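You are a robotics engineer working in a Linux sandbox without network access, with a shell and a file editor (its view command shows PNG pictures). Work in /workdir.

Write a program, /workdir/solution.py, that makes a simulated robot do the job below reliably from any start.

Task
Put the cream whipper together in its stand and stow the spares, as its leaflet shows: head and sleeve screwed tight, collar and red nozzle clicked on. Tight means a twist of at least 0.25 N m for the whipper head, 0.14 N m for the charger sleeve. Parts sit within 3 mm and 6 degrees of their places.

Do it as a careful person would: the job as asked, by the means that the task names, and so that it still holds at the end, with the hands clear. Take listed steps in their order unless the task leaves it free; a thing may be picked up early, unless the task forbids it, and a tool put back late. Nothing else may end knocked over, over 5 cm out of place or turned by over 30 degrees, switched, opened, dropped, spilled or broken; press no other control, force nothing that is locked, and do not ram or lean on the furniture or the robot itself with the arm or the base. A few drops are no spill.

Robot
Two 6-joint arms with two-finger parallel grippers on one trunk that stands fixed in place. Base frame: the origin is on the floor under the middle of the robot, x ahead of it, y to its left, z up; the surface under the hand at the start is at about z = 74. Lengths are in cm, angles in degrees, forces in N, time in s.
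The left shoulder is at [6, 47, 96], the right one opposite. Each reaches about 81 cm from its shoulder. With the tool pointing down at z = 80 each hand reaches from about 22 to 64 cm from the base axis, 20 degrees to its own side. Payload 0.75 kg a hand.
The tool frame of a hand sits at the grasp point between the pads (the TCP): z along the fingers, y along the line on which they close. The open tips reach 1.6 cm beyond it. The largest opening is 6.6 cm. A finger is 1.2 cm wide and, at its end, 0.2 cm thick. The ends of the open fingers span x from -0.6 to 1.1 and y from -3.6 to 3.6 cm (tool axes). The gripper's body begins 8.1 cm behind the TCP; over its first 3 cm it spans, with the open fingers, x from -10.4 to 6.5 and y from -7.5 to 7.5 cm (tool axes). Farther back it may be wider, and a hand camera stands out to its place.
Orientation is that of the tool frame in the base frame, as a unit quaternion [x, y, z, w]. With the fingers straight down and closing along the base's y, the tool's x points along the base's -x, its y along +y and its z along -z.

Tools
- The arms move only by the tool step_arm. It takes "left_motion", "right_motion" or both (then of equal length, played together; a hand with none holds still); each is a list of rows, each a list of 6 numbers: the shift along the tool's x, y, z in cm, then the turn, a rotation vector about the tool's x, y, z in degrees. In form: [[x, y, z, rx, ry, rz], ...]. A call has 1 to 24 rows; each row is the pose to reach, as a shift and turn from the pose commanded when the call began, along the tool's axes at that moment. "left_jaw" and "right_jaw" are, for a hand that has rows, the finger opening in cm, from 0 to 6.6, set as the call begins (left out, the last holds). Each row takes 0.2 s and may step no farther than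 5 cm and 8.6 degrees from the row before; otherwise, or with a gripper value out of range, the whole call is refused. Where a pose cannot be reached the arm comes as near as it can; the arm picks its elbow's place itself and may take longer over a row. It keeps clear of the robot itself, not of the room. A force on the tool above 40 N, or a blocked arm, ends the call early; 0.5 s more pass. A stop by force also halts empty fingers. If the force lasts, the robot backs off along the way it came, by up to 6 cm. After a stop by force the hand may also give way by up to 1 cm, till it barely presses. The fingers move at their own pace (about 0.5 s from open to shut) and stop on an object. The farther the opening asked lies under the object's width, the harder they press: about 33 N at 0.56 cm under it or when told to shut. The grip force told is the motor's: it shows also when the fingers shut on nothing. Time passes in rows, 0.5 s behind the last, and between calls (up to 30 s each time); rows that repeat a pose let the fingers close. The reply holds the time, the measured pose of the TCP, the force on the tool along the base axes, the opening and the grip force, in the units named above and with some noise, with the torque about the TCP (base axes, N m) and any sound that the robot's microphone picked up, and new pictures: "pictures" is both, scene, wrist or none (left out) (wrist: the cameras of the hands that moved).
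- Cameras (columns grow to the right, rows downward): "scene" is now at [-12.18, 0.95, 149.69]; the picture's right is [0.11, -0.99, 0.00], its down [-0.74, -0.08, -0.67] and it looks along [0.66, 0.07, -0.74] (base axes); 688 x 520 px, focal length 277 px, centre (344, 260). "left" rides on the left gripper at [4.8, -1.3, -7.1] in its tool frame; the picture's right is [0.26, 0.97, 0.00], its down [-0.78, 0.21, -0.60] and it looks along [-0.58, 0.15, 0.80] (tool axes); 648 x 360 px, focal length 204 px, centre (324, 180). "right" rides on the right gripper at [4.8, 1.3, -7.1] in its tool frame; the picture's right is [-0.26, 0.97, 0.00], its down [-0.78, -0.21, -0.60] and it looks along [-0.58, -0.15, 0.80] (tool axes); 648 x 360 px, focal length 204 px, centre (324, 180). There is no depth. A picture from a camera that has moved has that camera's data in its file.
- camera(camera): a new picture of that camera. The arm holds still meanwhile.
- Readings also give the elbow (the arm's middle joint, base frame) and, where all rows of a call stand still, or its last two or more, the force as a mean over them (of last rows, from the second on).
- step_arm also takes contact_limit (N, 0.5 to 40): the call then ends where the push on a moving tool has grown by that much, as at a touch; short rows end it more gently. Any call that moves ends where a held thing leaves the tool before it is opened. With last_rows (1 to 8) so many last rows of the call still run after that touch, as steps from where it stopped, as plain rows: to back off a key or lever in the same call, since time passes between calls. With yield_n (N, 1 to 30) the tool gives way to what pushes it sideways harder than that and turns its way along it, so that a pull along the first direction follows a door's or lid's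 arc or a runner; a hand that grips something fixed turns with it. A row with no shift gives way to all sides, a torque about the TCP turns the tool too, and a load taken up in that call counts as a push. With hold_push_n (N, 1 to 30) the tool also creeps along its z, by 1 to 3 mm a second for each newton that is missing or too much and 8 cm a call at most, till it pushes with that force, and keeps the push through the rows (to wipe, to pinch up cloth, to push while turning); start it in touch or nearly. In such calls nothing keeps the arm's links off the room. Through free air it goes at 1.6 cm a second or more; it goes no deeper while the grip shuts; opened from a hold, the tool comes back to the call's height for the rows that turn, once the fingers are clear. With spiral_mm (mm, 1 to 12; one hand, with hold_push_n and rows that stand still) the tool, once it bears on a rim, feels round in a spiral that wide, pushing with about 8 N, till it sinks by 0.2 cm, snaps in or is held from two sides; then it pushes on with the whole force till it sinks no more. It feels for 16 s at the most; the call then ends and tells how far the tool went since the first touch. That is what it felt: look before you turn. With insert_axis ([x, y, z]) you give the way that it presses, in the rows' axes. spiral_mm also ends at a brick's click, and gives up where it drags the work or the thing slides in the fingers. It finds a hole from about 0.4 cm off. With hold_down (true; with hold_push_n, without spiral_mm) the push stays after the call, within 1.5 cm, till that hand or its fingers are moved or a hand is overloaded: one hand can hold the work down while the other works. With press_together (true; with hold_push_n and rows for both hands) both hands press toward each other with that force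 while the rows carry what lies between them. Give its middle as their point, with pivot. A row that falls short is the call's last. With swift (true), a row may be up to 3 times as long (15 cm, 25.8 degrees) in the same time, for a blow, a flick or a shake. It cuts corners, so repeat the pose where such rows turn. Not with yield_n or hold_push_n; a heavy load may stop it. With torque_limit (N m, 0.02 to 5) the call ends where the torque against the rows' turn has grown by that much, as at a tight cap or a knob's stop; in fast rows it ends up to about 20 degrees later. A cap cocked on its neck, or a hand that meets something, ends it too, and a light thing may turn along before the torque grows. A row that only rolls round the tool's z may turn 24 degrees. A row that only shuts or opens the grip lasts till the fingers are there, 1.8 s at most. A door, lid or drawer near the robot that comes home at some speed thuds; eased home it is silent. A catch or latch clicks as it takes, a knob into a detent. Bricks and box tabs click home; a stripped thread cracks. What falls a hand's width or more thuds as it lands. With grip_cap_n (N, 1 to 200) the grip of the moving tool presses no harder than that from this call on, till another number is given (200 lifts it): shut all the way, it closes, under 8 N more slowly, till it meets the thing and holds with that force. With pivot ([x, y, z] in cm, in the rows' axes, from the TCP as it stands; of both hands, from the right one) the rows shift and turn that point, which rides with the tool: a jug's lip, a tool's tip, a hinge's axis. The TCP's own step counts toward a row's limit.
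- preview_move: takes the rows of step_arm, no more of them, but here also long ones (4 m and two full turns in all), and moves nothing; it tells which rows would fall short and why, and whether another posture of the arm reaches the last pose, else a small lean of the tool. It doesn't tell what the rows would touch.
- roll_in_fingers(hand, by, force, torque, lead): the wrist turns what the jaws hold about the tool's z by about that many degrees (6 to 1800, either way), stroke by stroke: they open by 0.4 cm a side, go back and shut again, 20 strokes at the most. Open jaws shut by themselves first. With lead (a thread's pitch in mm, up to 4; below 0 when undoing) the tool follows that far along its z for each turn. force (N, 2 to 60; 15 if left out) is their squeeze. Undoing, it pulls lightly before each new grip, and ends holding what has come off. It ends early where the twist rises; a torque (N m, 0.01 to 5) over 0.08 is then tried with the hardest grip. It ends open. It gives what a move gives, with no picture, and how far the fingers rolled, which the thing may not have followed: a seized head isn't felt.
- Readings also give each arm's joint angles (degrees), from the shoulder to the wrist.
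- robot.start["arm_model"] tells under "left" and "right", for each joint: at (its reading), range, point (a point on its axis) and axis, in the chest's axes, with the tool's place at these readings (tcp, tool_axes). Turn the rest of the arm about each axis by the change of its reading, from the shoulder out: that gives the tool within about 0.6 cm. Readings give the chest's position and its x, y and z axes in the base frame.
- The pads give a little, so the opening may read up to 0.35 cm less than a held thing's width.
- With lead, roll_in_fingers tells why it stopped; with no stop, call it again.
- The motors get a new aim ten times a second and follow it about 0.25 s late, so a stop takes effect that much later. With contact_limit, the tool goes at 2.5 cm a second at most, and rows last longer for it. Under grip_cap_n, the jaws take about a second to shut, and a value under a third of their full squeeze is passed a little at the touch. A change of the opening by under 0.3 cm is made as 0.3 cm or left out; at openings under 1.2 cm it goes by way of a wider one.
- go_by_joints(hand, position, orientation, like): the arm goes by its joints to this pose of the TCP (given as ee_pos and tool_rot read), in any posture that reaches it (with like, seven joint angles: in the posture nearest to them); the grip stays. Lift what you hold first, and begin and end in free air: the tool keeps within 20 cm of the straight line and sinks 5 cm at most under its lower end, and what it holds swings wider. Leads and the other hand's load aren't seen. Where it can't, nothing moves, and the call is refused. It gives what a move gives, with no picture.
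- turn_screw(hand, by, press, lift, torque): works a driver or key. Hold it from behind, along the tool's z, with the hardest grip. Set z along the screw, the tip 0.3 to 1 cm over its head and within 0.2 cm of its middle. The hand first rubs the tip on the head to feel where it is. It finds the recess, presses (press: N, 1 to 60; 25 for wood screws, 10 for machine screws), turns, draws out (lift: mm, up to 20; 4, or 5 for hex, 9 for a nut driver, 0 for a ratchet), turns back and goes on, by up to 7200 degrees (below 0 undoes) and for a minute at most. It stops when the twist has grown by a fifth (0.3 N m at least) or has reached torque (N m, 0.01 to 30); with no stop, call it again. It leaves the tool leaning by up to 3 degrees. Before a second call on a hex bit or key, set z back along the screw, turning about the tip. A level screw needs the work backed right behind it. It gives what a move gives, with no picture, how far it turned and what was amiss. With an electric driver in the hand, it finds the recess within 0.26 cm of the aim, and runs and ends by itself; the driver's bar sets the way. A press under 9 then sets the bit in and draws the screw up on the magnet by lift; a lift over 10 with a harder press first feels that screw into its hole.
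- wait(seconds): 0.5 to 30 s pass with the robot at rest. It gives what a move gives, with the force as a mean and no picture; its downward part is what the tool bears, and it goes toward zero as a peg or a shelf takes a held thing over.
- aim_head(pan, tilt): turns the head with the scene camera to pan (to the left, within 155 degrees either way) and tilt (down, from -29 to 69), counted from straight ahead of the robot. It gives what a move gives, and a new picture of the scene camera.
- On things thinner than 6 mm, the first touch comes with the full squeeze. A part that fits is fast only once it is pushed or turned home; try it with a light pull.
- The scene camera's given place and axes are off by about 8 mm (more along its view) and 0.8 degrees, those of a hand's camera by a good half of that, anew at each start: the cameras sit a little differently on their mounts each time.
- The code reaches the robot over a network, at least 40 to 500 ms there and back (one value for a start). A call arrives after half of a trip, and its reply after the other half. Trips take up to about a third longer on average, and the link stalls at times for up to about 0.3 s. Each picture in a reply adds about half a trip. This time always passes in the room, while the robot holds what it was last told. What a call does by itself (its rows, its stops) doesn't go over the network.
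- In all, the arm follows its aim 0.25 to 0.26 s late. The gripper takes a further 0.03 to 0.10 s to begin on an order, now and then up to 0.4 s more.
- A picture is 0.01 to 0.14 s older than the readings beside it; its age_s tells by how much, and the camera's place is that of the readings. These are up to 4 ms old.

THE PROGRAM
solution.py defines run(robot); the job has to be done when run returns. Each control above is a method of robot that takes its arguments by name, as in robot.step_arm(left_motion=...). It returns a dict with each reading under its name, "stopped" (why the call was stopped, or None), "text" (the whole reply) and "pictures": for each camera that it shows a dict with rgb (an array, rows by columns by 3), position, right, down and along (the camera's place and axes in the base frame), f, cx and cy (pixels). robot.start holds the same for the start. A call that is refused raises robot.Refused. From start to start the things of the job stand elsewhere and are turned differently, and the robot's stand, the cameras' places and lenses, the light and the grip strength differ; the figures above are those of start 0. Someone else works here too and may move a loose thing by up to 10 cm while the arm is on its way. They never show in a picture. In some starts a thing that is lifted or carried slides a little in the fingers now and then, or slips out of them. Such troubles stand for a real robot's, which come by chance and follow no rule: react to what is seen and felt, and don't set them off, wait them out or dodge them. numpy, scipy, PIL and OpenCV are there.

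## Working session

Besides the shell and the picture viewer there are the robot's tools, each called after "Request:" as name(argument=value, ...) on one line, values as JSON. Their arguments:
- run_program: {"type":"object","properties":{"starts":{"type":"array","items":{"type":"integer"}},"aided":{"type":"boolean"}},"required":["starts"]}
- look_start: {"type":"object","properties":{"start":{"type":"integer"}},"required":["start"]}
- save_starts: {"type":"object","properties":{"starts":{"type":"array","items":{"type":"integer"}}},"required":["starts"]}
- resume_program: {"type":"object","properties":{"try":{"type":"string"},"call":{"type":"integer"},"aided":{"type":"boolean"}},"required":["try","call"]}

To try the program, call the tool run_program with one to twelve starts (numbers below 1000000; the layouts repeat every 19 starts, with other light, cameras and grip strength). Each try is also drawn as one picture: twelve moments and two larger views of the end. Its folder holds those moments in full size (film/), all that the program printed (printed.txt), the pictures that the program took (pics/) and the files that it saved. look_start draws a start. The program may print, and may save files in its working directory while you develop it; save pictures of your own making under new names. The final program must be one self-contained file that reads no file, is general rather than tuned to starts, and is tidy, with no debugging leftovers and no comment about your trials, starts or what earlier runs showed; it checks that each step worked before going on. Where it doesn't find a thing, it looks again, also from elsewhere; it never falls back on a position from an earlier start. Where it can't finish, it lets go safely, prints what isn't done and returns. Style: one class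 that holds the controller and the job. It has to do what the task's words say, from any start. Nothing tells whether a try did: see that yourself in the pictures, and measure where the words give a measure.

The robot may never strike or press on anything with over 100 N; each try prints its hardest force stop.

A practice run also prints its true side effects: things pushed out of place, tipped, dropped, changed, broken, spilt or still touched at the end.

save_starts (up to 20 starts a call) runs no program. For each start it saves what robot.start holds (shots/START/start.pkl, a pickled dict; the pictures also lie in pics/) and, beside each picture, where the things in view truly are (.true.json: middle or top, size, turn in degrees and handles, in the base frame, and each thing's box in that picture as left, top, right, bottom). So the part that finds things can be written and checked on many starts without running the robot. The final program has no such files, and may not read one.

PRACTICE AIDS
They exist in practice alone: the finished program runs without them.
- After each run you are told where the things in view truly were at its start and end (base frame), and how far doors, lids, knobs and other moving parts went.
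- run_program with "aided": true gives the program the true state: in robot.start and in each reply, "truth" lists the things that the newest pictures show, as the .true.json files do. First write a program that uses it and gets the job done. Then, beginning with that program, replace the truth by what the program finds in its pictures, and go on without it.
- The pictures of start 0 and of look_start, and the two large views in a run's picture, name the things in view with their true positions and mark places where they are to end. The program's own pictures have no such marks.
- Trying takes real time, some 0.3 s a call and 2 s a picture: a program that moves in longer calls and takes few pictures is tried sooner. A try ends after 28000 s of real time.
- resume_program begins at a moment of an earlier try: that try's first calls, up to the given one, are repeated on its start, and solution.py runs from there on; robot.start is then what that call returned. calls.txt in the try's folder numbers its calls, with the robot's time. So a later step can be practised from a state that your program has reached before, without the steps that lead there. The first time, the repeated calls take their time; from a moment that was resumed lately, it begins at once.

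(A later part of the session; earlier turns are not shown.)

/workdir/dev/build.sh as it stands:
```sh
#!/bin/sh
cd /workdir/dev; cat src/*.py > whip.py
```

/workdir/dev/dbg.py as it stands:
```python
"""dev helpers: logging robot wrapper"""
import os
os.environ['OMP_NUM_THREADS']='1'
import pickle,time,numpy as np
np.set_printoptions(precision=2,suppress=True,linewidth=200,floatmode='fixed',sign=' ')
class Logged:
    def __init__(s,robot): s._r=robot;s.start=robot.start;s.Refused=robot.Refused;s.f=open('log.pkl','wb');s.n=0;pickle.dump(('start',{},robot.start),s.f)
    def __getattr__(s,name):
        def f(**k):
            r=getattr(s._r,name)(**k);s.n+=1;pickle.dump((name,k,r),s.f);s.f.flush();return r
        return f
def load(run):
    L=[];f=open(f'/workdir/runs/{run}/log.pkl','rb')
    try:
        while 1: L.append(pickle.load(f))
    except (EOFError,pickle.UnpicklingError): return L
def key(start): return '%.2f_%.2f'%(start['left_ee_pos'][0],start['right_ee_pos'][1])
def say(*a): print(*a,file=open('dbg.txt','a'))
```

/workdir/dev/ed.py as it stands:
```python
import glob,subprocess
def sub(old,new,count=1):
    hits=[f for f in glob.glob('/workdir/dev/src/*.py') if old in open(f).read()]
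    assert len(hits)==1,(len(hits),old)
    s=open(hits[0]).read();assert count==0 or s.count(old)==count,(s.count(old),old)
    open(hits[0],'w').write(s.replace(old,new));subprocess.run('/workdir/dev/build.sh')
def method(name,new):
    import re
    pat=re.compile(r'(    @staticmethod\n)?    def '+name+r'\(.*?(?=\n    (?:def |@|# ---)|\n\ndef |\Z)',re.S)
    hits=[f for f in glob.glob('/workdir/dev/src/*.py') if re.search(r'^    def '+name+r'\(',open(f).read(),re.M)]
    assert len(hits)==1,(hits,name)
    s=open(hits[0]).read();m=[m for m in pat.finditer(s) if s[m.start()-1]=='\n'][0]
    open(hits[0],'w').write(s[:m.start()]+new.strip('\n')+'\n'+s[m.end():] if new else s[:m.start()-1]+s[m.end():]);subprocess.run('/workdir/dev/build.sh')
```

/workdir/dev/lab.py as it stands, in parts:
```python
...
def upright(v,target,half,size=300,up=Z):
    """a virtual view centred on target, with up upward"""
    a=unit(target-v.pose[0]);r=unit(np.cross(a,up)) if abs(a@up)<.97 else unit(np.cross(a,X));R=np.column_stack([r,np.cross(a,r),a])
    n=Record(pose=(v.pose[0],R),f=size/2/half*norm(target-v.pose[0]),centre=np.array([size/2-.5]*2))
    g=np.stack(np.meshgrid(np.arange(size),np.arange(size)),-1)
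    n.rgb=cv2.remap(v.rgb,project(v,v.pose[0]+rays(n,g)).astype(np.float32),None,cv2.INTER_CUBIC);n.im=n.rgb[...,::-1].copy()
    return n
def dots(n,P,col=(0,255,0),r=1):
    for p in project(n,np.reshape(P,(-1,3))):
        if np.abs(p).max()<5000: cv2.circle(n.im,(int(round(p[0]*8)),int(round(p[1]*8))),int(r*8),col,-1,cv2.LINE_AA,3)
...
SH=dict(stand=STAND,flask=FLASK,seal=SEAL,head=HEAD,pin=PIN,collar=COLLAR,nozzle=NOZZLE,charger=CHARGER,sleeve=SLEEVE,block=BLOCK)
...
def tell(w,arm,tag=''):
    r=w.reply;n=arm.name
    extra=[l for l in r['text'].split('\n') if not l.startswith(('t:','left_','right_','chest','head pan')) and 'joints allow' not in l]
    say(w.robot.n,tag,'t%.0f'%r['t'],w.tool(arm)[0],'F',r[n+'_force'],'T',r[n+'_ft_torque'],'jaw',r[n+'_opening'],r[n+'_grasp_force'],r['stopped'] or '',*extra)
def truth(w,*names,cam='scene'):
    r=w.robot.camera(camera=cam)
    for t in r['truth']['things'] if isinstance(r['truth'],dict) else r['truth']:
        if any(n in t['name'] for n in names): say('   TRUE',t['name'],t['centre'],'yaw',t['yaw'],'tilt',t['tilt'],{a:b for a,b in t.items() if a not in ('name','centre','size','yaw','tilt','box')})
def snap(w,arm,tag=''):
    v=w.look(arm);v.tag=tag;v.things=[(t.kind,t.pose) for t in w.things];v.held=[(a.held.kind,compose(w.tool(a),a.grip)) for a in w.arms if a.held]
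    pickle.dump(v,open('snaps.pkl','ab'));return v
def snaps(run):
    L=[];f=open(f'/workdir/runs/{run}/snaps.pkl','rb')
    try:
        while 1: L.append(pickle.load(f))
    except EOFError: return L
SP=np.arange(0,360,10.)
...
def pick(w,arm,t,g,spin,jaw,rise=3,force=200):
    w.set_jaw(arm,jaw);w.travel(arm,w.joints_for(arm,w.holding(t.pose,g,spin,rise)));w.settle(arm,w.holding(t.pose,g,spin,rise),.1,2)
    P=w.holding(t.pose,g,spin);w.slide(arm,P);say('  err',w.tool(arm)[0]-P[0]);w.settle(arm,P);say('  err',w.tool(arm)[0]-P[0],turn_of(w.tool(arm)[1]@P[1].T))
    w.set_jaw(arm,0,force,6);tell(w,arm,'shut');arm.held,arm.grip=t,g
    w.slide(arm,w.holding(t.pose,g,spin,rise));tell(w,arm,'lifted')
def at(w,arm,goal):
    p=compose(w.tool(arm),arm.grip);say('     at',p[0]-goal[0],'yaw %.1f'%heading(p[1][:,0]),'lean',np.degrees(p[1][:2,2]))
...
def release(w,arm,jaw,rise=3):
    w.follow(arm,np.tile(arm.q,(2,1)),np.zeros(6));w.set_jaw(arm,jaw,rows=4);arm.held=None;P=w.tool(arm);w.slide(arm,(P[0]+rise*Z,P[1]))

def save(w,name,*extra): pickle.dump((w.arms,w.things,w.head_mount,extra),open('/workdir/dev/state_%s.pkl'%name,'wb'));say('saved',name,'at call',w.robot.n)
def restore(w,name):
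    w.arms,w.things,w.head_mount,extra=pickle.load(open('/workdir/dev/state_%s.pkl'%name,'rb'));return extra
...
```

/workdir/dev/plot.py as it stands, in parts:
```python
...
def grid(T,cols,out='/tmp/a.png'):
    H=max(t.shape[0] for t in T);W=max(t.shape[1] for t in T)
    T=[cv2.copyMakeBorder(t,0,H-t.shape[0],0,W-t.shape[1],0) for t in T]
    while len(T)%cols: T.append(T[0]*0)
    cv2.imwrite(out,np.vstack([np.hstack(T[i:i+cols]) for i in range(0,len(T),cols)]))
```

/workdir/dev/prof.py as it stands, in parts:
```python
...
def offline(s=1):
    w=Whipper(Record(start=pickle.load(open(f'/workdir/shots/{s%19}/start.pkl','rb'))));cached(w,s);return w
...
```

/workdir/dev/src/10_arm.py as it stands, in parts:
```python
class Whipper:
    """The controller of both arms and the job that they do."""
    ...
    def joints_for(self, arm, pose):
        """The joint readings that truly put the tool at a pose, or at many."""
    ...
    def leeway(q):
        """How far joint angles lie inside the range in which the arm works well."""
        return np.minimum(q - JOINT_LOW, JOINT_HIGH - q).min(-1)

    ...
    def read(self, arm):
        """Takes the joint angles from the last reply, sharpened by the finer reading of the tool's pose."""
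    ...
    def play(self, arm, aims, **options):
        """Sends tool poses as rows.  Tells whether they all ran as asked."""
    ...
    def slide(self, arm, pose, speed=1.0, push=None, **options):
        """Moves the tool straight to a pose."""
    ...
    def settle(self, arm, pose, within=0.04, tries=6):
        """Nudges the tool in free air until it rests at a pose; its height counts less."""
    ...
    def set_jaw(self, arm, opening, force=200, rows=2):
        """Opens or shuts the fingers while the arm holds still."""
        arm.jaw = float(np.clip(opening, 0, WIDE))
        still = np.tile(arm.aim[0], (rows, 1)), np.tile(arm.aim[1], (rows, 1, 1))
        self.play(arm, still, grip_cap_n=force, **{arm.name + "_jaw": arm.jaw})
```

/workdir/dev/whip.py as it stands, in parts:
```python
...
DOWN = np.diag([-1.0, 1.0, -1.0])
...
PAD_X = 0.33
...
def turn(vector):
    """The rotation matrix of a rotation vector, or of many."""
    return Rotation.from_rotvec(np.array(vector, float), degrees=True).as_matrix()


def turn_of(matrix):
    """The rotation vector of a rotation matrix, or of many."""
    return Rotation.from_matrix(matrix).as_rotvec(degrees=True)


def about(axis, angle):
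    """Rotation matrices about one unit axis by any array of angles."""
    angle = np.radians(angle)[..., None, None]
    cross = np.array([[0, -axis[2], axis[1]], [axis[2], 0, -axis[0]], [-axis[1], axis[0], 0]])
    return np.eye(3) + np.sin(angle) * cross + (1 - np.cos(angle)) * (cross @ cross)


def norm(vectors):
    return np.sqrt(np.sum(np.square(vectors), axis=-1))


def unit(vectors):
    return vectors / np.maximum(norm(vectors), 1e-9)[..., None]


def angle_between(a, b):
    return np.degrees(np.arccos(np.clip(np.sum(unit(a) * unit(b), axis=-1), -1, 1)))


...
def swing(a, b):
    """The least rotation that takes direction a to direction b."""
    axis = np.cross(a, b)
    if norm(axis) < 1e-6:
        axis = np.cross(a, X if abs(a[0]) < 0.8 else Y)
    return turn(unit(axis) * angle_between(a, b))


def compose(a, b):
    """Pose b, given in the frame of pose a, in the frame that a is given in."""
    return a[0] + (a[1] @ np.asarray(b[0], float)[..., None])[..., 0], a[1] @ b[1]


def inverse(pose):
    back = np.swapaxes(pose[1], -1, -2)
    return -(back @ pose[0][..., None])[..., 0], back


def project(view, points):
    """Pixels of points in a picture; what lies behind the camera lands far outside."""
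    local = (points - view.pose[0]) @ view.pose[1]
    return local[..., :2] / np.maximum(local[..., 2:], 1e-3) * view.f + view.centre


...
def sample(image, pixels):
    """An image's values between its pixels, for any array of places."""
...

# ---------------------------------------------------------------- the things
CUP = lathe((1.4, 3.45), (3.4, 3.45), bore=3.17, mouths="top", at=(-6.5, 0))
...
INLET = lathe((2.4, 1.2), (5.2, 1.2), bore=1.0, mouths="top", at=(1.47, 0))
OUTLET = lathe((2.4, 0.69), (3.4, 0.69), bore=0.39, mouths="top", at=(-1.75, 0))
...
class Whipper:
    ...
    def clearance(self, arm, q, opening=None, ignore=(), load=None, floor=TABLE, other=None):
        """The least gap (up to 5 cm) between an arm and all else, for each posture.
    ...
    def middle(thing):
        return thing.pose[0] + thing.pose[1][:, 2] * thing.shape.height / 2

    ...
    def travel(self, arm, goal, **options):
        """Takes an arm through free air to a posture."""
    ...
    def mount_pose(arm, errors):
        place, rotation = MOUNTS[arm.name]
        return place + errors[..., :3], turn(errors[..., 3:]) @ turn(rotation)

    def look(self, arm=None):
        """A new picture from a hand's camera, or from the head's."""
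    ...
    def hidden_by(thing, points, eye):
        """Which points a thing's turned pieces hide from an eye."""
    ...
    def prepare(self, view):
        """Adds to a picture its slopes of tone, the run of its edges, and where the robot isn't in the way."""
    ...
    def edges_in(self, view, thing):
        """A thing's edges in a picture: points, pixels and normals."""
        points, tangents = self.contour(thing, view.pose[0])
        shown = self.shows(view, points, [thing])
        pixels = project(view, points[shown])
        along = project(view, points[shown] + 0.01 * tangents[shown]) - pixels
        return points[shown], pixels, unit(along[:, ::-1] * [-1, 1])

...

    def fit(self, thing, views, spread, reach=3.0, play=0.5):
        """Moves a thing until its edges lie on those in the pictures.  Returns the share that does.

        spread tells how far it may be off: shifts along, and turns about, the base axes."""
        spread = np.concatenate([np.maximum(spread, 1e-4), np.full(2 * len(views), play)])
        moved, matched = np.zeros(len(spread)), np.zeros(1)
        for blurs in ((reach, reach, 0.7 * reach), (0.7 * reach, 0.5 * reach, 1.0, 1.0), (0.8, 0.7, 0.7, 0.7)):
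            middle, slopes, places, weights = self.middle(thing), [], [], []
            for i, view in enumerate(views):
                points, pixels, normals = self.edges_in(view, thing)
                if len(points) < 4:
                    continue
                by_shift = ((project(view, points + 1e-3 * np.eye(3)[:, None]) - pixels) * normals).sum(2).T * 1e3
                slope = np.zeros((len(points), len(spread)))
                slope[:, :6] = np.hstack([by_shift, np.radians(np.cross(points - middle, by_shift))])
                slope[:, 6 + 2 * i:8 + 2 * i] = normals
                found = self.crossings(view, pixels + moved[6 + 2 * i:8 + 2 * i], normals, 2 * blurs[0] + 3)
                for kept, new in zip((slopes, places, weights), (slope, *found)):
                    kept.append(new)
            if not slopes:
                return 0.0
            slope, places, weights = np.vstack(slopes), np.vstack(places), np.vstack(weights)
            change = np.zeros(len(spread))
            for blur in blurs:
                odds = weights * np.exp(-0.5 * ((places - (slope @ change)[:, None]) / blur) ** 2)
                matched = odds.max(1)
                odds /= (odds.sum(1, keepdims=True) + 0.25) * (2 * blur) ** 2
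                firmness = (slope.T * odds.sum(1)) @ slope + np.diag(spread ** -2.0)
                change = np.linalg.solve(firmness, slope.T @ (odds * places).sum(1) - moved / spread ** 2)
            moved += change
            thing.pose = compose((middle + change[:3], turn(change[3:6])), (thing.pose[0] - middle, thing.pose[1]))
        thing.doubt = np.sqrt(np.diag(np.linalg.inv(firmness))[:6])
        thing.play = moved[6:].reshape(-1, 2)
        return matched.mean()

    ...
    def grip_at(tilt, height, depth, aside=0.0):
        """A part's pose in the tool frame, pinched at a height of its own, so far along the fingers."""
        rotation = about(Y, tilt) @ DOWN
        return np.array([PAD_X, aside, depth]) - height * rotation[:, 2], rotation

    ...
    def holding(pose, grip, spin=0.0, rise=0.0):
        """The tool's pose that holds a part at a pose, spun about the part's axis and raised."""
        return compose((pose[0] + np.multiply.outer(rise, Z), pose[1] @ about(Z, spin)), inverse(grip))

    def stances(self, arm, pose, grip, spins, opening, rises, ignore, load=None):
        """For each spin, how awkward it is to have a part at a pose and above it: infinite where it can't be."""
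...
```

Request:
resume_program(try="runs/026_start1", call=104, aided=true)

```text
start 1: the program ran to its end; ended at 382 s after 82 calls; force stops 0; side effects: cw head is still touched; picture: runs/028_start1/film.png
truly, at the start (base frame, cm): whipper stand middle [50.0, 1.5, 76.3], turned -88.0 degrees; whipper flask middle [36.7, 13.1, 79.7], turned -156.0 degrees; neck seal middle [57.1, 32.2, 74.5], turned 169.0 degrees; valve pin middle [37.5, -7.9, 74.8], turned -145.0 degrees; white nozzle middle [42.1, 23.7, 75.1], turned -76.0 degrees; blue nozzle middle [35.0, 3.9, 75.1], turned 137.0 degrees; cream charger middle [36.3, -12.8, 77.2], turned -53.0 degrees; cream charger middle [52.0, -15.6, 77.2], turned 58.0 degrees; cream charger middle [41.7, -29.3, 77.2], turned 159.0 degrees; cream charger middle [30.3, -9.4, 77.2], turned 18.0 degrees; whipper head middle [32.9, 23.5, 76.6], turned 10.0 degrees; valve collar middle [41.1, 28.4, 75.0], turned 26.0 degrees; red nozzle middle [51.3, 19.8, 74.8], turned 93.0 degrees; charger sleeve middle [37.9, -2.3, 75.5], turned 39.0 degrees; charger block middle [44.0, -22.0, 76.0], turned -90.0 degrees; cacao liqueur bottle middle [44.0, -36.0, 82.0], turned -90.0 degrees
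truly, at the end (base frame, cm): whipper stand middle [50.0, 1.5, 76.3], turned -88.0 degrees; whipper flask middle [49.8, 8.0, 81.1], turned -98.0 degrees; valve pin middle [37.5, -7.9, 74.8], turned -145.0 degrees; white nozzle middle [42.1, 23.7, 75.1], turned -76.0 degrees; blue nozzle middle [35.0, 3.9, 75.1], turned 137.0 degrees; cream charger middle [36.3, -12.8, 77.2], turned -53.0 degrees; cream charger middle [52.0, -15.6, 77.2], turned 58.0 degrees; cream charger middle [41.7, -29.3, 77.2], turned 159.0 degrees; cream charger middle [30.3, -9.4, 77.2], turned 18.0 degrees; whipper head middle [48.9, 8.1, 88.2], turned 80.0 degrees; valve collar middle [41.1, 28.4, 75.0], turned 26.0 degrees; red nozzle middle [51.3, 19.8, 74.8], turned 93.0 degrees; charger sleeve middle [37.9, -2.3, 75.5], turned 39.0 degrees; whipper leaflet middle [68.1, 3.5, 87.3], turned -92.0 degrees; charger block middle [44.0, -22.0, 76.0], turned -90.0 degrees; brass jigger middle [34.0, -44.5, 77.7], turned -90.0 degrees
```

```bash
cd /workdir && cat $(ls -d runs/* | tail -1)/dbg.txt
```

```text
5 regrip 39 t215 [ 49.86   8.03  88.36] F [-2.2, 1.8, -0.9] T [0.02, 0.0, -0.04] jaw 5.89 32.4 
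7 turn f12 -20 t218 [ 49.83   8.05  88.37] F [9.6, -8.3, 8.9] T [-0.08, -0.01, 0.2] jaw 5.89 32.7 
8 turn f12 -70 t221 [ 49.84   7.99  88.31] F [-4.0, 2.3, 12.0] T [-0.02, -0.43, 0.16] jaw 5.89 32.6 
9 turn f12 -120 t223 [ 49.76   7.97  88.27] F [-8.6, 6.2, 11.9] T [-0.17, -0.1, 0.15] jaw 5.89 32.7 
432
     at [-0.06  0.12 -0.39] yaw -30.1 lean [ 0.22 -0.11]
   TRUE whipper flask [49.8, 8.0, 81.1] yaw 157.0 tilt 0 {'foot_top_z': [75.4, 86.9]}
   TRUE whipper head [50.7, 8.0, 88.6] yaw -92.0 tilt 0 {'foot_top_z': [86.0, 91.2]}
saved d0 at call 11
17 regrip -80 t240 [ 49.82   7.98  88.45] F [-11.2, 13.3, 0.8] T [-0.14, -0.27, -0.08] jaw 5.92 33.0 
19 turn f12 -20 t245 [ 49.72   8.02  88.43] F [6.6, -7.4, 10.2] T [-0.07, 0.02, 0.18] jaw 5.92 33.2 
20 turn f12 -70 t248 [ 49.82   8.03  88.37] F [-4.4, 3.7, 14.4] T [-0.02, -0.29, 0.12] jaw 5.92 32.5 
21 turn f12 -120 t250 [ 49.81   8.01  88.33] F [-8.2, 5.2, 13.4] T [-0.15, -0.09, 0.13] jaw 5.92 33.3 
592
     at [ 0.02  0.08 -0.50] yaw 170.1 lean [ 0.03  0.10]
   TRUE whipper flask [49.8, 8.0, 81.1] yaw 157.0 tilt 0 {'foot_top_z': [75.4, 86.9]}
   TRUE whipper head [49.0, 7.7, 88.5] yaw 109.0 tilt 0 {'foot_top_z': [85.9, 91.1]}
saved d1 at call 23
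29 regrip 119 t267 [ 49.79   7.94  88.60] F [-11.7, 14.0, 0.4] T [-0.14, -0.24, 0.02] jaw 5.92 32.9 
31 turn f12 -20 t272 [ 49.68   8.05  88.56] F [6.2, -7.5, 9.1] T [0.01, 0.14, 0.2] jaw 5.92 33.1 
32 turn f12 -70 t274 [ 49.77   8.07  88.47] F [-3.6, 3.4, 13.1] T [-0.09, -0.06, 0.11] jaw 5.92 33.0 
33 turn f12 -120 t277 [ 49.83   8.08  88.44] F [-3.6, 1.8, 13.3] T [-0.02, 0.18, 0.15] jaw 5.92 33.5 
752
     at [ 0.04  0.07 -0.64] yaw 10.0 lean [-0.13  0.70]
   TRUE whipper flask [49.8, 8.0, 81.1] yaw 156.0 tilt 0 {'foot_top_z': [75.4, 86.9]}
   TRUE whipper head [50.5, 8.5, 88.4] yaw -52.0 tilt 0 {'foot_top_z': [85.8, 91.0]}
saved d2 at call 35
41 regrip -40 t294 [ 49.83   8.01  87.76] F [11.0, -15.0, 2.6] T [0.21, 0.32, 0.02] jaw 5.92 33.0 
43 turn f15 -20 t298 [ 49.70   8.11  87.78] F [8.3, -9.5, 11.2] T [-0.11, 0.03, 0.17] jaw 5.92 33.1 
44 turn f15 -70 t301 [ 49.83   8.07  87.69] F [-2.5, 1.4, 14.2] T [-0.06, -0.31, 0.18] jaw 5.92 32.7 
45 turn f15 -120 t304 [ 49.78   8.04  87.64] F [-1.3, 0.8, 17.0] T [0.04, 0.17, 0.17] jaw 5.92 33.5 
912
     at [-0.01  0.15 -0.70] yaw -149.9 lean [-0.16 -0.18]
   TRUE whipper flask [49.8, 8.0, 81.1] yaw 156.0 tilt 0 {'foot_top_z': [75.4, 86.9]}
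   TRUE whipper head [49.3, 7.3, 88.3] yaw 148.0 tilt 0 {'foot_top_z': [85.7, 90.9]}
saved d3 at call 47
53 regrip -199 t320 [ 49.86   8.03  88.14] F [-0.5, 0.8, 1.0] T [-0.11, -0.12, -0.07] jaw 5.92 33.2 
55 turn f15 -20 t325 [ 49.73   8.12  88.12] F [8.6, -11.1, 10.9] T [-0.04, -0.02, 0.14] jaw 5.92 33.2 
56 turn f15 -70 t327 [ 49.81   8.00  88.04] F [-3.7, 2.1, 14.7] T [-0.07, -0.17, 0.16] jaw 5.92 32.6 
57 turn f15 -120 t330 [ 49.74   8.03  88.01] F [-5.6, 4.0, 15.9] T [0.06, 0.16, 0.25] jaw 5.92 33.1 
1072
     at [-0.02  0.17 -0.82] yaw 50.1 lean [-0.14 -0.05]
   TRUE whipper flask [49.8, 8.0, 81.1] yaw 156.0 tilt 0 {'foot_top_z': [75.4, 86.9]}
   TRUE whipper head [49.9, 8.9, 88.2] yaw -12.0 tilt 0 {'foot_top_z': [85.6, 90.9]}
saved d4 at call 59
65 regrip 0 t347 [ 49.71   8.16  87.62] F [-9.6, 11.2, -0.6] T [-0.12, -0.32, -0.03] jaw 5.89 33.2 
67 turn f20 -20 t351 [ 49.64   8.14  87.49] F [7.3, -8.1, 12.5] T [-0.19, 0.08, 0.44] jaw 5.88 32.3 
68 turn f20 -70 t354 [ 49.80   8.01  87.39] F [-4.0, 2.6, 17.3] T [-0.18, -0.32, 0.41] jaw 5.88 32.4 
69 turn f20 -120 t357 [ 49.92   8.09  87.31] F [-7.8, 5.5, 18.4] T [0.08, 0.1, 0.34] jaw 5.86 31.7 
1232
     at [-0.05  0.30 -1.09] yaw -109.7 lean [ 0.43 -0.27]
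   TRUE whipper flask [49.9, 8.0, 81.1] yaw 8.0 tilt 0 {'foot_top_z': [75.4, 86.9]}
   TRUE whipper head [50.0, 7.2, 88.2] yaw -173.0 tilt 0 {'foot_top_z': [85.6, 90.8]}
saved d5 at call 71
76 regrip -159 t371 [ 50.00   7.91  88.03] F [-1.7, 2.3, -0.2] T [-0.31, -0.2, -0.08] jaw 5.92 33.3 
78 turn f25 -20 t374 [ 49.68   8.09  88.08] F [10.2, -12.0, 18.9] T [-0.53, 0.13, 0.56] jaw 5.92 32.9 
79 turn f25 -70 t377 [ 49.75   8.14  87.79] F [-4.7, 1.7, 21.0] T [-0.26, -0.3, 0.54] jaw 5.93 33.0 
80 turn f25 -120 t379 [ 49.80   8.01  87.40] F [-8.8, 6.5, 21.0] T [-0.14, -0.08, 0.43] jaw 5.92 33.6 
1342
     at [ 0.14  0.27 -1.43] yaw 140.2 lean [ 0.03 -0.35]
   TRUE whipper flask [49.8, 8.0, 81.1] yaw -98.0 tilt 0 {'foot_top_z': [75.4, 86.9]}
   TRUE whipper head [48.9, 8.1, 88.2] yaw 80.0 tilt 0 {'foot_top_z': [85.6, 90.8]}
saved d6 at call 82
```

```bash
cd /workdir
cat > dev/src/45_find.py <<'E'

    # ------------------------------------------------------------ finding things
    def match(self, thing, views, shifts):
        """How well the run of the pictures' edges suits a thing, for each of some shifts."""
        total, count = np.zeros(len(shifts)), 8.0 * len(views)
        for view in views:
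            points, _, normals = self.edges_in(view, thing)
            stride = 1 + len(points) // 70
            (nu, nv), points = normals[::stride].T, points[::stride]
            if len(points):
                grain = sample(view.grain, project(view, points + shifts[:, None])).reshape(len(shifts), -1)
                total += grain @ np.column_stack([nu ** 2 - nv ** 2, 2 * nu * nv]).ravel()
                count += len(points)
        return total / count

    def best_of(self, thing, views, poses, shifts):
        """Puts a thing at the pose and shift that suit the pictures best."""
        found = []
        for thing.pose in poses:
            scores = self.match(thing, views, shifts) - 0.01 * norm(shifts)
            found.append((scores.max(), (thing.pose[0] + shifts[scores.argmax()], thing.pose[1])))
        score, thing.pose = max(found, key=lambda each: each[0])
        return score

    def vantage(self, arm, thing, target, taken):
        """The posture from which a hand's camera best shows a spot on a thing, from a new side."""
        eye, axes = self.mount_pose(arm, arm.errors[6:12])
        sight = axes @ unit(np.array([0, -0.55 if arm.held else -0.3, 1]))
        distances = (10.5 + 1.3 * min(thing.shape.bound, 5)) * np.array([1, 1.25, 1.6, 2.1, 2.8])[:, None]
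        sights = ATTITUDES @ sight
        eyes = target - distances[..., None] * sights
        q = self.joints_for(arm, (eyes - ATTITUDES @ eye, ATTITUDES))
        cost = (2 * np.log(distances) + np.abs(angle_between(sights, -Z) - 42) / 40
                + np.abs(q - arm.q).max(-1) / 200 + np.where(self.leeway(q) > 3, 0, np.inf)
                + sum(np.maximum(60 - angle_between(sights, target - view.pose[0]), 0) / 35 for view in taken))
        order = np.argsort(cost, axis=None)[:np.isfinite(cost).sum()]
        q, eyes = q.reshape(-1, 6)[order], eyes.reshape(-1, 3)[order]
        for first in range(0, len(order), 60):
            batch = slice(first, first + 60)
            free = self.clearance(arm, q[batch], load=arm.held and (arm.held, arm.grip)) > 2
            for other in self.things:
                if other is not thing and other is not arm.held:
                    free &= ~self.hidden_by(other, target + unit(eyes[batch] - target), eyes[batch])
            if free.any():
                return q[batch][free.argmax()]
        raise RuntimeError(f"the {arm.name} camera can't get a view of the {thing.kind}")

    def glance(self, arm):
        return self.prepare(self.look(arm))

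    def close_ups(self, arm, thing, count, target=None):
        views = []
        for _ in range(count):
            self.travel(arm, self.vantage(arm, thing, self.middle(thing) if target is None else target, views))
            views.append(self.glance(arm))
        return views

    def check_grip(self, arm, view):
        """Measures how a part sits in the fingers, in which it may have slid or swung."""
        thing, tool = arm.held, self.tool(arm, view.q)
        thing.pose = compose(tool, arm.grip)
        kept = self.fit(thing, [view], [0.08, 0.02, 0.08, 0.7, 2, 0.7], axes=tool[1]), thing.pose
        pad = np.array([PAD_X, 0, 1.1])
        swung = [compose(tool, compose((pad, about(Y, angle)), (arm.grip[0] - pad, arm.grip[1])))
                 for angle in np.arange(-40, 41, 8)]
        self.best_of(thing, [view], swung, disc(2.2, 0.07)[:, [0, 2, 1]] @ tool[1].T)
        share = self.fit(thing, [view], [0.4, 0.03, 0.4, 2, 8, 2], axes=tool[1])
        if share < kept[0] + 0.04:
            share, thing.pose = kept
        arm.grip = compose(inverse(tool), thing.pose)
        return share
E
./py - <<'E'
from ed import *
sub('''def project(view, points):''','''def disc(radius, step):
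    """Level shifts on a grid, up to a radius."""
    ticks = np.arange(-int(radius / step), int(radius / step) + 1) * step
    shifts = np.array(list(product(ticks, ticks, [0.0])))
    return shifts[norm(shifts) <= radius]


def project(view, points):''')
sub('''# ---------------------------------------------------------------- the things''','''ATTITUDES = np.array([swing(Z, unit(lean + Z)) @ about(Z, roll) @ DOWN
                      for lean in disc(1.3, 0.3) for roll in np.arange(0, 360, 20)])

# ---------------------------------------------------------------- the things''')
sub("def fit(self, thing, views, spread, reach=3.0, play=0.5):","def fit(self, thing, views, spread, reach=3.0, play=0.5, axes=np.eye(3)):")
sub("shifts along, and turns about, the base axes.","shifts along, and turns about, the axes.")
sub("np.hstack([by_shift, np.radians(np.cross(points - middle, by_shift))])","np.hstack([by_shift @ axes, np.radians(np.cross(points - middle, by_shift)) @ axes])")
sub("compose((middle + change[:3], turn(change[3:6])), (thing.pose[0] - middle, thing.pose[1]))","compose((middle + axes @ change[:3], turn(axes @ change[3:6])),\n                                 (thing.pose[0] - middle, thing.pose[1]))")
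s=open('dev/lab.py').read()
s+='''
def spins_for(t,g):
    if abs(t.pose[1][2,2])>.8: return SP
    y=t.pose[1]@about(Z,np.arange(360.))@g[1].T;k=np.argmin(y[:,2,2]);return np.array([float(k)])
def plan2(w,arm,t,goal,h,depth,jaw,tilts,rise):
    best=None
    for tilt in tilts:
        g=w.grip_at(tilt,h,depth);S=spins_for(t,g);a=w.stances(arm,t.pose,g,S,jaw,(0,1.5,3),[t]);b=w.stances(arm,goal,g,SP,jaw-.4,(.5,1.5,rise),[t])
        c=a.min()+b.min()+abs(tilt)/60
        if best is None or c<best[0]: best=c,tilt,g,S[a.argmin()],SP[b.argmin()]
    say('plan',t.kind,*best[:2],*best[3:]);assert best[0]<99
    return best[2:]
def refit(w,t,V,spread):
    p=t.pose;m=w.fit(t,V,spread);say('  fit',t.kind,'%.2f'%m,t.pose[0],'moved',t.pose[0]-p[0],turn_of(t.pose[1]@p[1].T),t.play.ravel())
def bring(w,arm,t,host,rel,h,depth,jaw,tilts,entry):
    w.set_jaw(arm,6.6);V=w.close_ups(arm,t,2);w.best_of(t,V,[t.pose],disc(1,.08));refit(w,t,V,[1,1,.05,0,0,10])
    g,a,b=plan2(w,arm,t,compose(host.pose,(rel,np.eye(3))),h,depth,jaw,tilts,entry+1);arm.point=np.array([PAD_X,0,depth])
    pick(w,arm,t,g,a,jaw)
    V=w.close_ups(arm,host,1,compose(host.pose,(rel,np.eye(3)))[0]+entry*Z);S=[.3,.3,.05,.3,.3,5];refit(w,host,V,S)
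    goal=compose(host.pose,(rel,np.eye(3)));w.travel(arm,w.joints_for(arm,w.holding(goal,g,b,entry+1.2)))
    V.append(w.prepare(snap(w,arm,t.kind)));m=w.check_grip(arm,V[-1]);say('  grip %.2f'%m,arm.grip[0]-g[0],turn_of(arm.grip[1]@g[1].T));refit(w,host,V,S)
    arm.point=arm.grip[0];return compose(host.pose,(rel,np.eye(3))),b
def scan(w,arm,goal,b,entry,offs,depth=.6):
    for o in offs:
        G=(goal[0]+o*unit(np.cross(Z,goal[0]-arm.shoulder)),goal[1]);w.settle(arm,w.holding(G,arm.grip,b,entry+.35),.06,4)
        w.slide(arm,w.holding(G,arm.grip,b,entry-depth),.2,[0,0,-1,0,0,0]);at(w,arm,goal)
def shove(w,arm,goal,b,fs):
    for f in fs:
        p=compose(w.tool(arm),arm.grip)[0];w.slide(arm,w.holding((np.r_[p[:2],max(goal[0][2],p[2]-.3)],goal[1]),arm.grip,b),.15,[0,0,-f,0,0,0]);tell(w,arm,'push %d'%f);at(w,arm,goal)
    arm.held.pose=compose(w.tool(arm),arm.grip)
'''
s=s.replace("extra=[l for","extra=[l[:150] for")
open('dev/lab.py','w').write(s)
E
cat > solution.py <<'E'
import sys;sys.path.insert(0,'/workdir/dev')
from lab import *
def run(robot):
    w=Whipper(Logged(robot));T,a,goal,g=restore(w,'d6');L,R=w.arms;I=np.eye(3)
    release(w,L,6.6,4);T.head.pose=(np.array([49.8,8,85.6]),about(Z,80));refit(w,T.head,w.close_ups(L,T.head,2),[.3,.3,.2,.5,.5,5])
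    goal,b=bring(w,L,T.pin,T.head,OUTLET.top-.88*Z,1.3,1.15,2.4,range(-50,51,10),.88)
    scan(w,L,goal,b,.88,(.3,.2,-.2,-.3,0));shove(w,L,goal,b,(2,));release(w,L,2,2);truth(w,'pin','head',cam='left')
    goal,b=bring(w,L,T.collar,T.head,OUTLET.at+2.4*Z,1.2,1.05,3.4,[s*t for s in(1,-1) for t in range(40,91,10)],1.85)
    w.call('wait',seconds=.5);save(w,'e',T,b,goal)
    scan(w,L,goal,b,1.85,(.35,.2,-.2,-.35,0),1.3);shove(w,L,goal,b,(2,5,8,12,16,20,25));release(w,L,3,2);truth(w,'pin','head','collar',cam='left');snap(w,L)
    w.call('wait',seconds=.5);save(w,'f',T)
E
```

```text
(no output)
```

Request:
resume_program(try="runs/028_start1", call=186, aided=true)

```text
start 1: the program ran to its end; ended at 598 s after 111 calls; force stops 0; side effects: none; picture: runs/029_start1/film.png
truly, at the start (base frame, cm): whipper stand middle [50.0, 1.5, 76.3], turned -88.0 degrees; whipper flask middle [36.7, 13.1, 79.7], turned -156.0 degrees; neck seal middle [57.1, 32.2, 74.5], turned 169.0 degrees; valve pin middle [37.5, -7.9, 74.8], turned -145.0 degrees; white nozzle middle [42.1, 23.7, 75.1], turned -76.0 degrees; blue nozzle middle [35.0, 3.9, 75.1], turned 137.0 degrees; cream charger middle [36.3, -12.8, 77.2], turned -53.0 degrees; cream charger middle [52.0, -15.6, 77.2], turned 58.0 degrees; cream charger middle [41.7, -29.3, 77.2], turned 159.0 degrees; cream charger middle [30.3, -9.4, 77.2], turned 18.0 degrees; whipper head middle [32.9, 23.5, 76.6], turned 10.0 degrees; valve collar middle [41.1, 28.4, 75.0], turned 26.0 degrees; red nozzle middle [51.3, 19.8, 74.8], turned 93.0 degrees; charger sleeve middle [37.9, -2.3, 75.5], turned 39.0 degrees; charger block middle [44.0, -22.0, 76.0], turned -90.0 degrees; cacao liqueur bottle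 middle [44.0, -36.0, 82.0], turned -90.0 degrees
truly, at the end (base frame, cm): whipper stand middle [50.0, 1.5, 76.3], turned -88.0 degrees; whipper flask middle [49.9, 8.0, 81.1], turned -98.0 degrees; valve pin middle [48.9, 8.0, 88.9], turned 153.0 degrees; white nozzle middle [42.1, 23.7, 75.1], turned -76.0 degrees; blue nozzle middle [35.0, 3.9, 75.1], turned 137.0 degrees; cream charger middle [36.3, -12.8, 77.2], turned -53.0 degrees; cream charger middle [52.0, -15.6, 77.2], turned 58.0 degrees; cream charger middle [41.7, -29.3, 77.2], turned 159.0 degrees; cream charger middle [30.3, -9.4, 77.2], turned 18.0 degrees; whipper head middle [49.0, 8.1, 88.2], turned 80.0 degrees; valve collar middle [49.6, 6.3, 89.6], turned 82.0 degrees; red nozzle middle [51.3, 19.8, 74.8], turned 93.0 degrees; charger sleeve middle [37.9, -2.3, 75.5], turned 39.0 degrees; whipper leaflet middle [68.1, 3.5, 87.3], turned -92.0 degrees; charger block middle [44.0, -22.0, 76.0], turned -90.0 degrees; brass jigger middle [34.0, -44.5, 77.7], turned -90.0 degrees
```

```bash
cd /workdir && cat $(ls -d runs/* | tail -1)/dbg.txt
```

```text
  fit head 0.60 [ 49.78   8.01  85.61] moved [-0.02  0.01  0.01] [ 0.26  0.17  0.38] [-0.14  0.13 -0.12 -0.14]
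  fit pin 0.53 [37.49 -7.81 73.95] moved [-0.01  0.01 -0.05] [-0.00  0.00  0.00] [ 0.14 -0.09 -0.12 -0.19]
plan pin 4.208909272658214 -20 250.0 0.0
  err [ 0.00 -0.03 -0.16]
  err [-0.11 -0.03  0.06] [-0.31  0.23  0.46]
25 shut t432 [37.32 -7.21 76.30] F [4.3, -5.7, 0.3] T [0.09, 0.1, -0.05] jaw 1.04 33.2 
26 lifted t434 [37.39 -6.98 78.85] F [2.0, -3.1, -1.2] T [-0.03, -0.06, -0.03] jaw 1.04 33.3 
  fit head 0.64 [ 49.79   7.96  85.62] moved [ 0.01 -0.05  0.00] [ 0.04 -0.07 -0.03] [-0.04 -0.02]
  grip 0.69 [-0.30  0.00 -0.05] [ -0.12 -12.38  -0.06]
  fit head 0.59 [ 49.78   8.03  85.62] moved [-0.01  0.08  0.01] [ 0.25 -0.08 -0.14] [ 0.55 -0.37  0.05  0.69]
     at [ 0.12  0.19  0.39] yaw 80.4 lean [ 0.13 -0.81]
     at [ 0.09  0.14  0.57] yaw 80.4 lean [ 0.05 -0.54]
     at [ 0.01 -0.18  0.85] yaw 80.0 lean [-0.18  0.39]
     at [-0.05 -0.30  0.85] yaw 80.6 lean [-0.29 -0.11]
     at [ 0.13 -0.09  0.82] yaw 80.4 lean [-0.70 -0.63]
49 push 2 t479 [ 49.76   7.03  91.14] F [-3.5, 4.0, 5.2] T [0.05, 0.08, -0.01] jaw 1.04 32.8 
     at [ 0.16 -0.11  0.83] yaw 80.5 lean [-0.66 -0.53]
   TRUE valve pin [49.0, 7.7, 88.9] yaw 163.0 tilt 180 {'foot_top_z': [88.0, 89.7]}
   TRUE whipper head [48.9, 8.1, 88.2] yaw 80.0 tilt 0 {'foot_top_z': [85.6, 90.8]}
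  fit collar 0.51 [ 39.72  28.31  75.02] moved [ 0.01 -0.02  0.02] [-0.00  0.00  0.16] [ 0.12  0.07 -0.16  0.03]
plan collar 5.057517445278087 60 0.0 180.0
  err [ 0.04  0.07  0.14]
  err [-0.04  0.03 -0.14] [-0.30 -0.04  0.38]
70 shut t520 [ 41.68  28.58  75.62] F [3.8, -1.5, 0.2] T [-0.03, 0.08, -0.01] jaw 1.95 32.8 
71 lifted t522 [ 41.81  28.56  78.81] F [3.0, -1.5, -0.4] T [0.03, 0.1, 0.09] jaw 1.95 32.5 
  fit head 0.56 [ 49.76   8.01  85.61] moved [-0.02 -0.02 -0.01] [ 0.01  0.09  0.58] [-0.04 -0.17]
  grip 0.47 [ 0.22 -0.01 -0.30] [ 0.03  1.70 -0.00]
  fit head 0.50 [ 49.82   8.03  85.59] moved [ 0.06  0.02 -0.02] [ 0.00 -0.11 -0.21] [-0.47 -0.39  0.27  0.11]
saved e at call 76
     at [ 0.39  0.14  1.41] yaw -99.0 lean [-0.74  0.16]
     at [ 0.19  0.11  0.95] yaw -99.3 lean [-0.41  0.44]
     at [-0.09 -0.13  0.98] yaw -99.3 lean [-0.76 -0.18]
     at [-0.19 -0.32  1.01] yaw -99.3 lean [-0.63 -0.22]
     at [ 0.10 -0.07  0.99] yaw -99.0 lean [-0.50  0.26]
99 push 2 t580 [ 49.70   6.64  91.01] F [-1.2, 0.6, 3.5] T [0.12, 0.11, -0.01] jaw 1.94 33.2 
     at [ 0.11 -0.09  0.99] yaw -99.0 lean [-0.54  0.34]
100 push 5 t582 [ 49.71   6.70  90.35] F [-0.2, 1.2, 3.8] T [0.03, 0.02, -0.11] jaw 1.94 32.9 
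     at [ 0.12 -0.01  0.33] yaw -99.0 lean [-0.45 -0.19]
101 push 8 t584 [ 49.77   6.66  90.30] F [-6.7, 4.0, 11.1] T [-0.05, 0.14, -0.03] jaw 1.94 32.9 
     at [ 0.18 -0.05  0.28] yaw -98.8 lean [-0.30  0.05]
102 push 12 t585 [ 49.83   6.57  90.26] F [-2.7, 2.4, 13.8] T [-0.1, 0.22, -0.15] jaw 1.94 33.4 
     at [ 0.23 -0.15  0.25] yaw -98.6 lean [-0.02  0.24]
103 push 16 t587 [ 49.96   6.47  90.25] F [2.0, -0.1, 17.8] T [-0.08, 0.18, -0.25] jaw 1.95 32.7 
     at [ 0.38 -0.26  0.24] yaw -98.4 lean [-0.68  0.49]
104 push 20 t589 [ 50.02   6.29  90.13] F [-6.9, 3.8, 19.7] T [-0.17, 0.12, 0.08] jaw 1.94 33.2  heard: snap
     at [ 0.41 -0.42  0.11] yaw -98.6 lean [ 0.18 -0.05]
105 push 25 t590 [ 49.96   6.15  89.86] F [-2.6, 2.1, 23.1] T [-0.12, 0.54, -0.1] jaw 1.98 33.0 
     at [ 0.35 -0.55 -0.15] yaw -98.6 lean [-0.01 -0.28]
   TRUE valve pin [48.9, 8.0, 88.9] yaw 153.0 tilt 180 {'foot_top_z': [88.0, 89.7]}
   TRUE whipper head [49.0, 8.1, 88.2] yaw 80.0 tilt 0 {'foot_top_z': [85.6, 90.8]}
   TRUE valve collar [49.6, 6.3, 89.6] yaw 82.0 tilt 0 {'foot_top_z': [88.2, 91.0]}
saved f at call 111
```

```bash
cd /workdir && cat >> dev/prof.py <<'E'
def adopt(w,v):
    if v.arm: v.arm=w.arms[v.arm.side>0]
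    v.robot=[(w.arms[a.side>0],q,o) for a,q,o in v.robot];return w.prepare(v)
def gam(im,g=.65): return np.clip(255*(im/255.)**g,0,255).astype(np.uint8)
E
./py - <<'E'
from prof import *
w=offline();V=[adopt(w,v) for v in snaps('029_start1')];L=w.arms[0];out=[]
for v in V[:2]:
    k,p=v.held[0];t=Record(kind=k,shape=SH[k],pose=p);L.held=t;L.grip=compose(inverse(w.tool(L,v.q)),p);g=L.grip;c=w.middle(t)
    out+=[gam(upright(v,c,2.6,330,-w.tool(L,v.q)[1][:,2]).im)]
    n=upright(v,c,2.6,330,-w.tool(L,v.q)[1][:,2]);n.im=gam(n.im);dots(n,w.edges_in(v,t)[0]);out.append(n.im)
    print(w.fit(t,[v],[.08,.02,.08,.7,2,.7],axes=w.tool(L,v.q)[1]),compose(inverse(w.tool(L,v.q)),t.pose)[0]-g[0])
    print(w.check_grip(L,v),t.doubt)
    n=upright(v,c,2.6,330,-w.tool(L,v.q)[1][:,2]);n.im=gam(n.im);dots(n,w.edges_in(v,t)[0]);out.append(n.im)
grid(out,3)
E
```

```text
0.4253111462103762 [-0.05 -0.00 -0.01]
0.6910928903287215 [ 0.16  0.03  0.26  1.91  3.28  1.97]
0.41471068895145374 [ 0.02  0.00 -0.03]
0.470346263566571 [ 0.05  0.02  0.08  1.81  2.14  1.27]
```

View /tmp/a.png

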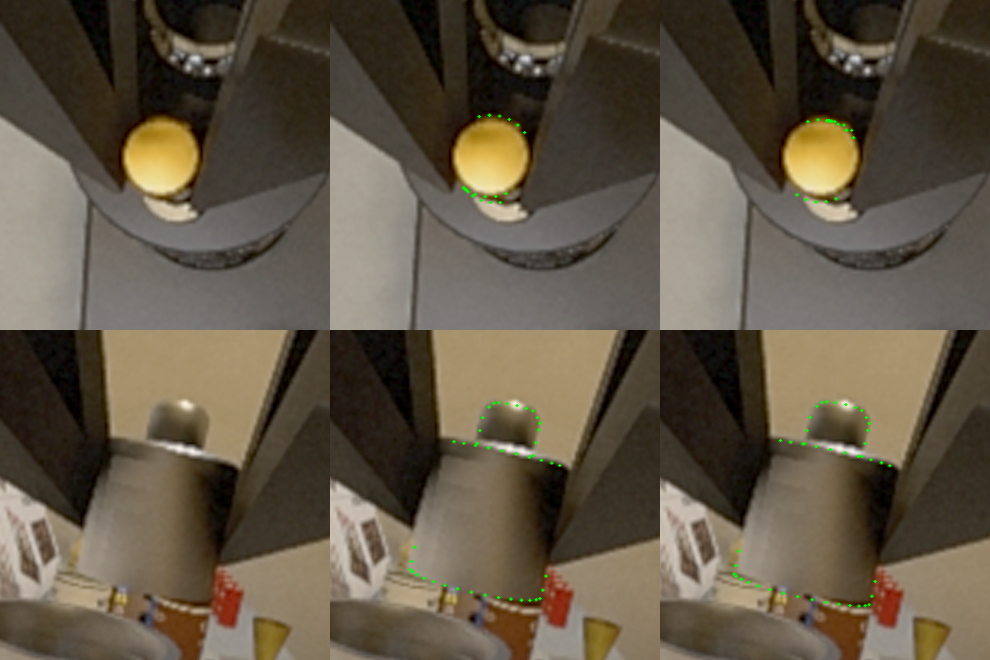

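```bash
cd /workdir && ./py - <<'E'
s=open('dev/lab.py').read()
s=s.replace("tell(w,arm,'shut');arm.held,arm.grip=t,g","""tell(w,arm,'shut');p,r=compose(inverse(w.tool(arm)),t.pose);arm.held,arm.grip=t,(np.array([p[0],g[0][1],p[2]]),swing(g[1][:,2],r[:,2]*[1,0,1])@g[1])""")
s=s.replace("m=w.check_grip(arm,V[-1]);say('  grip %.2f'%m,arm.grip[0]-g[0],turn_of(arm.grip[1]@g[1].T));","t.pose=compose(w.tool(arm),arm.grip);")
s=s.replace("""    for f in fs:
        p=compose(w.tool(arm),arm.grip)[0];w.slide(arm,w.holding((np.r_[p[:2],""","""    p0=compose(w.tool(arm),arm.grip)[0]
    for f in fs:
        if f>fs[0] and 'heard' in w.reply['text']: break
        p=compose(w.tool(arm),arm.grip)[0];w.slide(arm,w.holding((np.r_[p0[:2],""")
s+='''
def peck(w,arm,goal,b,entry,caught,slack):
    grid=disc(.6,.03);belief=(1+(norm(grid)/.15)**2)**-2.
    for k in range(20):
        near=np.exp(-.5*(norm(grid[::3,None]-grid)/.1)**2);G=(goal[0]+grid[::3][(near@belief).argmax()],goal[1])
        w.settle(arm,w.holding(G,arm.grip,b,entry+.3),.05,4);w.slide(arm,w.holding(G,arm.grip,b,caught-.25),.2,[0,0,-2,0,0,0]);at(w,arm,goal)
        p=compose(w.tool(arm),arm.grip)[0]-goal[0]
        if p[2]<caught: return
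        belief*=np.where(norm((grid-p)[:,:2])<slack,.15,1)
    raise RuntimeError('no')
'''
open('dev/lab.py','w').write(s)
E
cat > solution.py <<'E'
import sys;sys.path.insert(0,'/workdir/dev')
from lab import *
def run(robot):
    w=Whipper(Logged(robot));T,a,goal,g=restore(w,'d6');L,R=w.arms;I=np.eye(3);LY=[s*t for s in(1,-1) for t in range(40,91,10)]
    release(w,L,6.6,4);T.head.pose=(np.array([49.8,8,85.6]),about(Z,80));refit(w,T.head,w.close_ups(L,T.head,2),[.3,.3,.2,.5,.5,5])
    goal,b=bring(w,L,T.pin,T.head,OUTLET.top-.88*Z,1.3,1.15,2.4,range(-50,51,10),.88)
    scan(w,L,goal,b,.88,(.3,.2,-.2,-.3));peck(w,L,goal,b,.88,.6,.14);release(w,L,2,2);truth(w,'pin','head',cam='left')
    goal,b=bring(w,L,T.collar,T.head,OUTLET.at+2.6*Z,1.2,1.05,3.4,LY,1.65)
    scan(w,L,goal,b,1.65,(.2,-.2),1.3);peck(w,L,goal,b,1.65,.5,.11);shove(w,L,goal,b,(8,12,16,20,25));release(w,L,3,2);truth(w,'pin','head','collar',cam='left');snap(w,L)
    w.call('wait',seconds=.5);save(w,'e',T)
    goal,b=bring(w,L,T.red,T.head,OUTLET.at+4.63*Z,.7,1.15,3,LY+[100,-100,110,-110],.77)
    scan(w,L,goal,b,.77,(.35,.2,-.2,-.35,0));shove(w,L,goal,b,(2,5,8,12,16,20,25));release(w,L,2.6,2);truth(w,'red','head','collar',cam='left');snap(w,L)
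    w.call('wait',seconds=.5);save(w,'f',T)
    goal,b=bring(w,L,T.charger3,T.head,INLET.at+2.4*Z,5,.8,3.2,range(-50,51,10),2.8)
    scan(w,L,goal,b,2.8,(.3,-.3,0),2.9);release(w,L,2.8,3);truth(w,'cream',cam='left');snap(w,L)
    w.call('wait',seconds=.5);save(w,'g',T)
    goal,b=bring(w,L,T.sleeve,T.head,INLET.top-.6*Z,4.5,.8,4.6,LY,4.6)
    w.slide(L,w.holding(goal,L.grip,b,1.2),.5);at(w,L,goal)
    scan(w,L,goal,b,.6,(.25,-.25,0),.8);shove(w,L,goal,b,(2,5));truth(w,'sleeve','cream','flask',cam='left');snap(w,L)
    w.call('wait',seconds=.5);save(w,'h',T,goal,b)
E
```

```text
(no output)
```

Request:
resume_program(try="runs/028_start1", call=186, aided=true)

```text
start 1: the program ran to its end; ended at 881 s after 239 calls; force stops 0; side effects: cw holder is still touched; picture: runs/030_start1/film.png
truly, at the start (base frame, cm): whipper stand middle [50.0, 1.5, 76.3], turned -88.0 degrees; whipper flask middle [36.7, 13.1, 79.7], turned -156.0 degrees; neck seal middle [57.1, 32.2, 74.5], turned 169.0 degrees; valve pin middle [37.5, -7.9, 74.8], turned -145.0 degrees; white nozzle middle [42.1, 23.7, 75.1], turned -76.0 degrees; blue nozzle middle [35.0, 3.9, 75.1], turned 137.0 degrees; cream charger middle [36.3, -12.8, 77.2], turned -53.0 degrees; cream charger middle [52.0, -15.6, 77.2], turned 58.0 degrees; cream charger middle [41.7, -29.3, 77.2], turned 159.0 degrees; cream charger middle [30.3, -9.4, 77.2], turned 18.0 degrees; whipper head middle [32.9, 23.5, 76.6], turned 10.0 degrees; valve collar middle [41.1, 28.4, 75.0], turned 26.0 degrees; red nozzle middle [51.3, 19.8, 74.8], turned 93.0 degrees; charger sleeve middle [37.9, -2.3, 75.5], turned 39.0 degrees; charger block middle [44.0, -22.0, 76.0], turned -90.0 degrees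; cacao liqueur bottle middle [44.0, -36.0, 82.0], turned -90.0 degrees
truly, at the end (base frame, cm): whipper stand middle [50.0, 1.5, 76.3], turned -88.0 degrees; whipper flask middle [49.8, 8.0, 81.1], turned -99.0 degrees; white nozzle middle [42.1, 23.7, 75.1], turned -76.0 degrees; blue nozzle middle [35.0, 3.9, 75.1], turned 137.0 degrees; cream charger middle [36.3, -12.8, 77.2], turned -53.0 degrees; cream charger middle [52.0, -15.6, 77.2], turned 58.0 degrees; cream charger middle [41.7, -29.3, 77.2], turned 159.0 degrees; whipper head middle [48.9, 8.2, 88.2], turned 79.0 degrees; valve collar middle [49.4, 6.3, 89.6], turned 79.0 degrees; red nozzle middle [49.4, 6.3, 91.4], turned 100.0 degrees; charger sleeve middle [50.2, 9.4, 93.9], turned 121.0 degrees; whipper leaflet middle [68.1, 3.5, 87.3], turned -92.0 degrees; brass jigger middle [34.0, -44.5, 77.7], turned -90.0 degrees; blue curacao bottle middle [44.0, -44.5, 82.0], turned -90.0 degrees; cacao liqueur bottle middle [44.0, -36.0, 82.0], turned -90.0 degrees; charger block middle [44.0, -22.0, 76.0], turned -90.0 degrees
```

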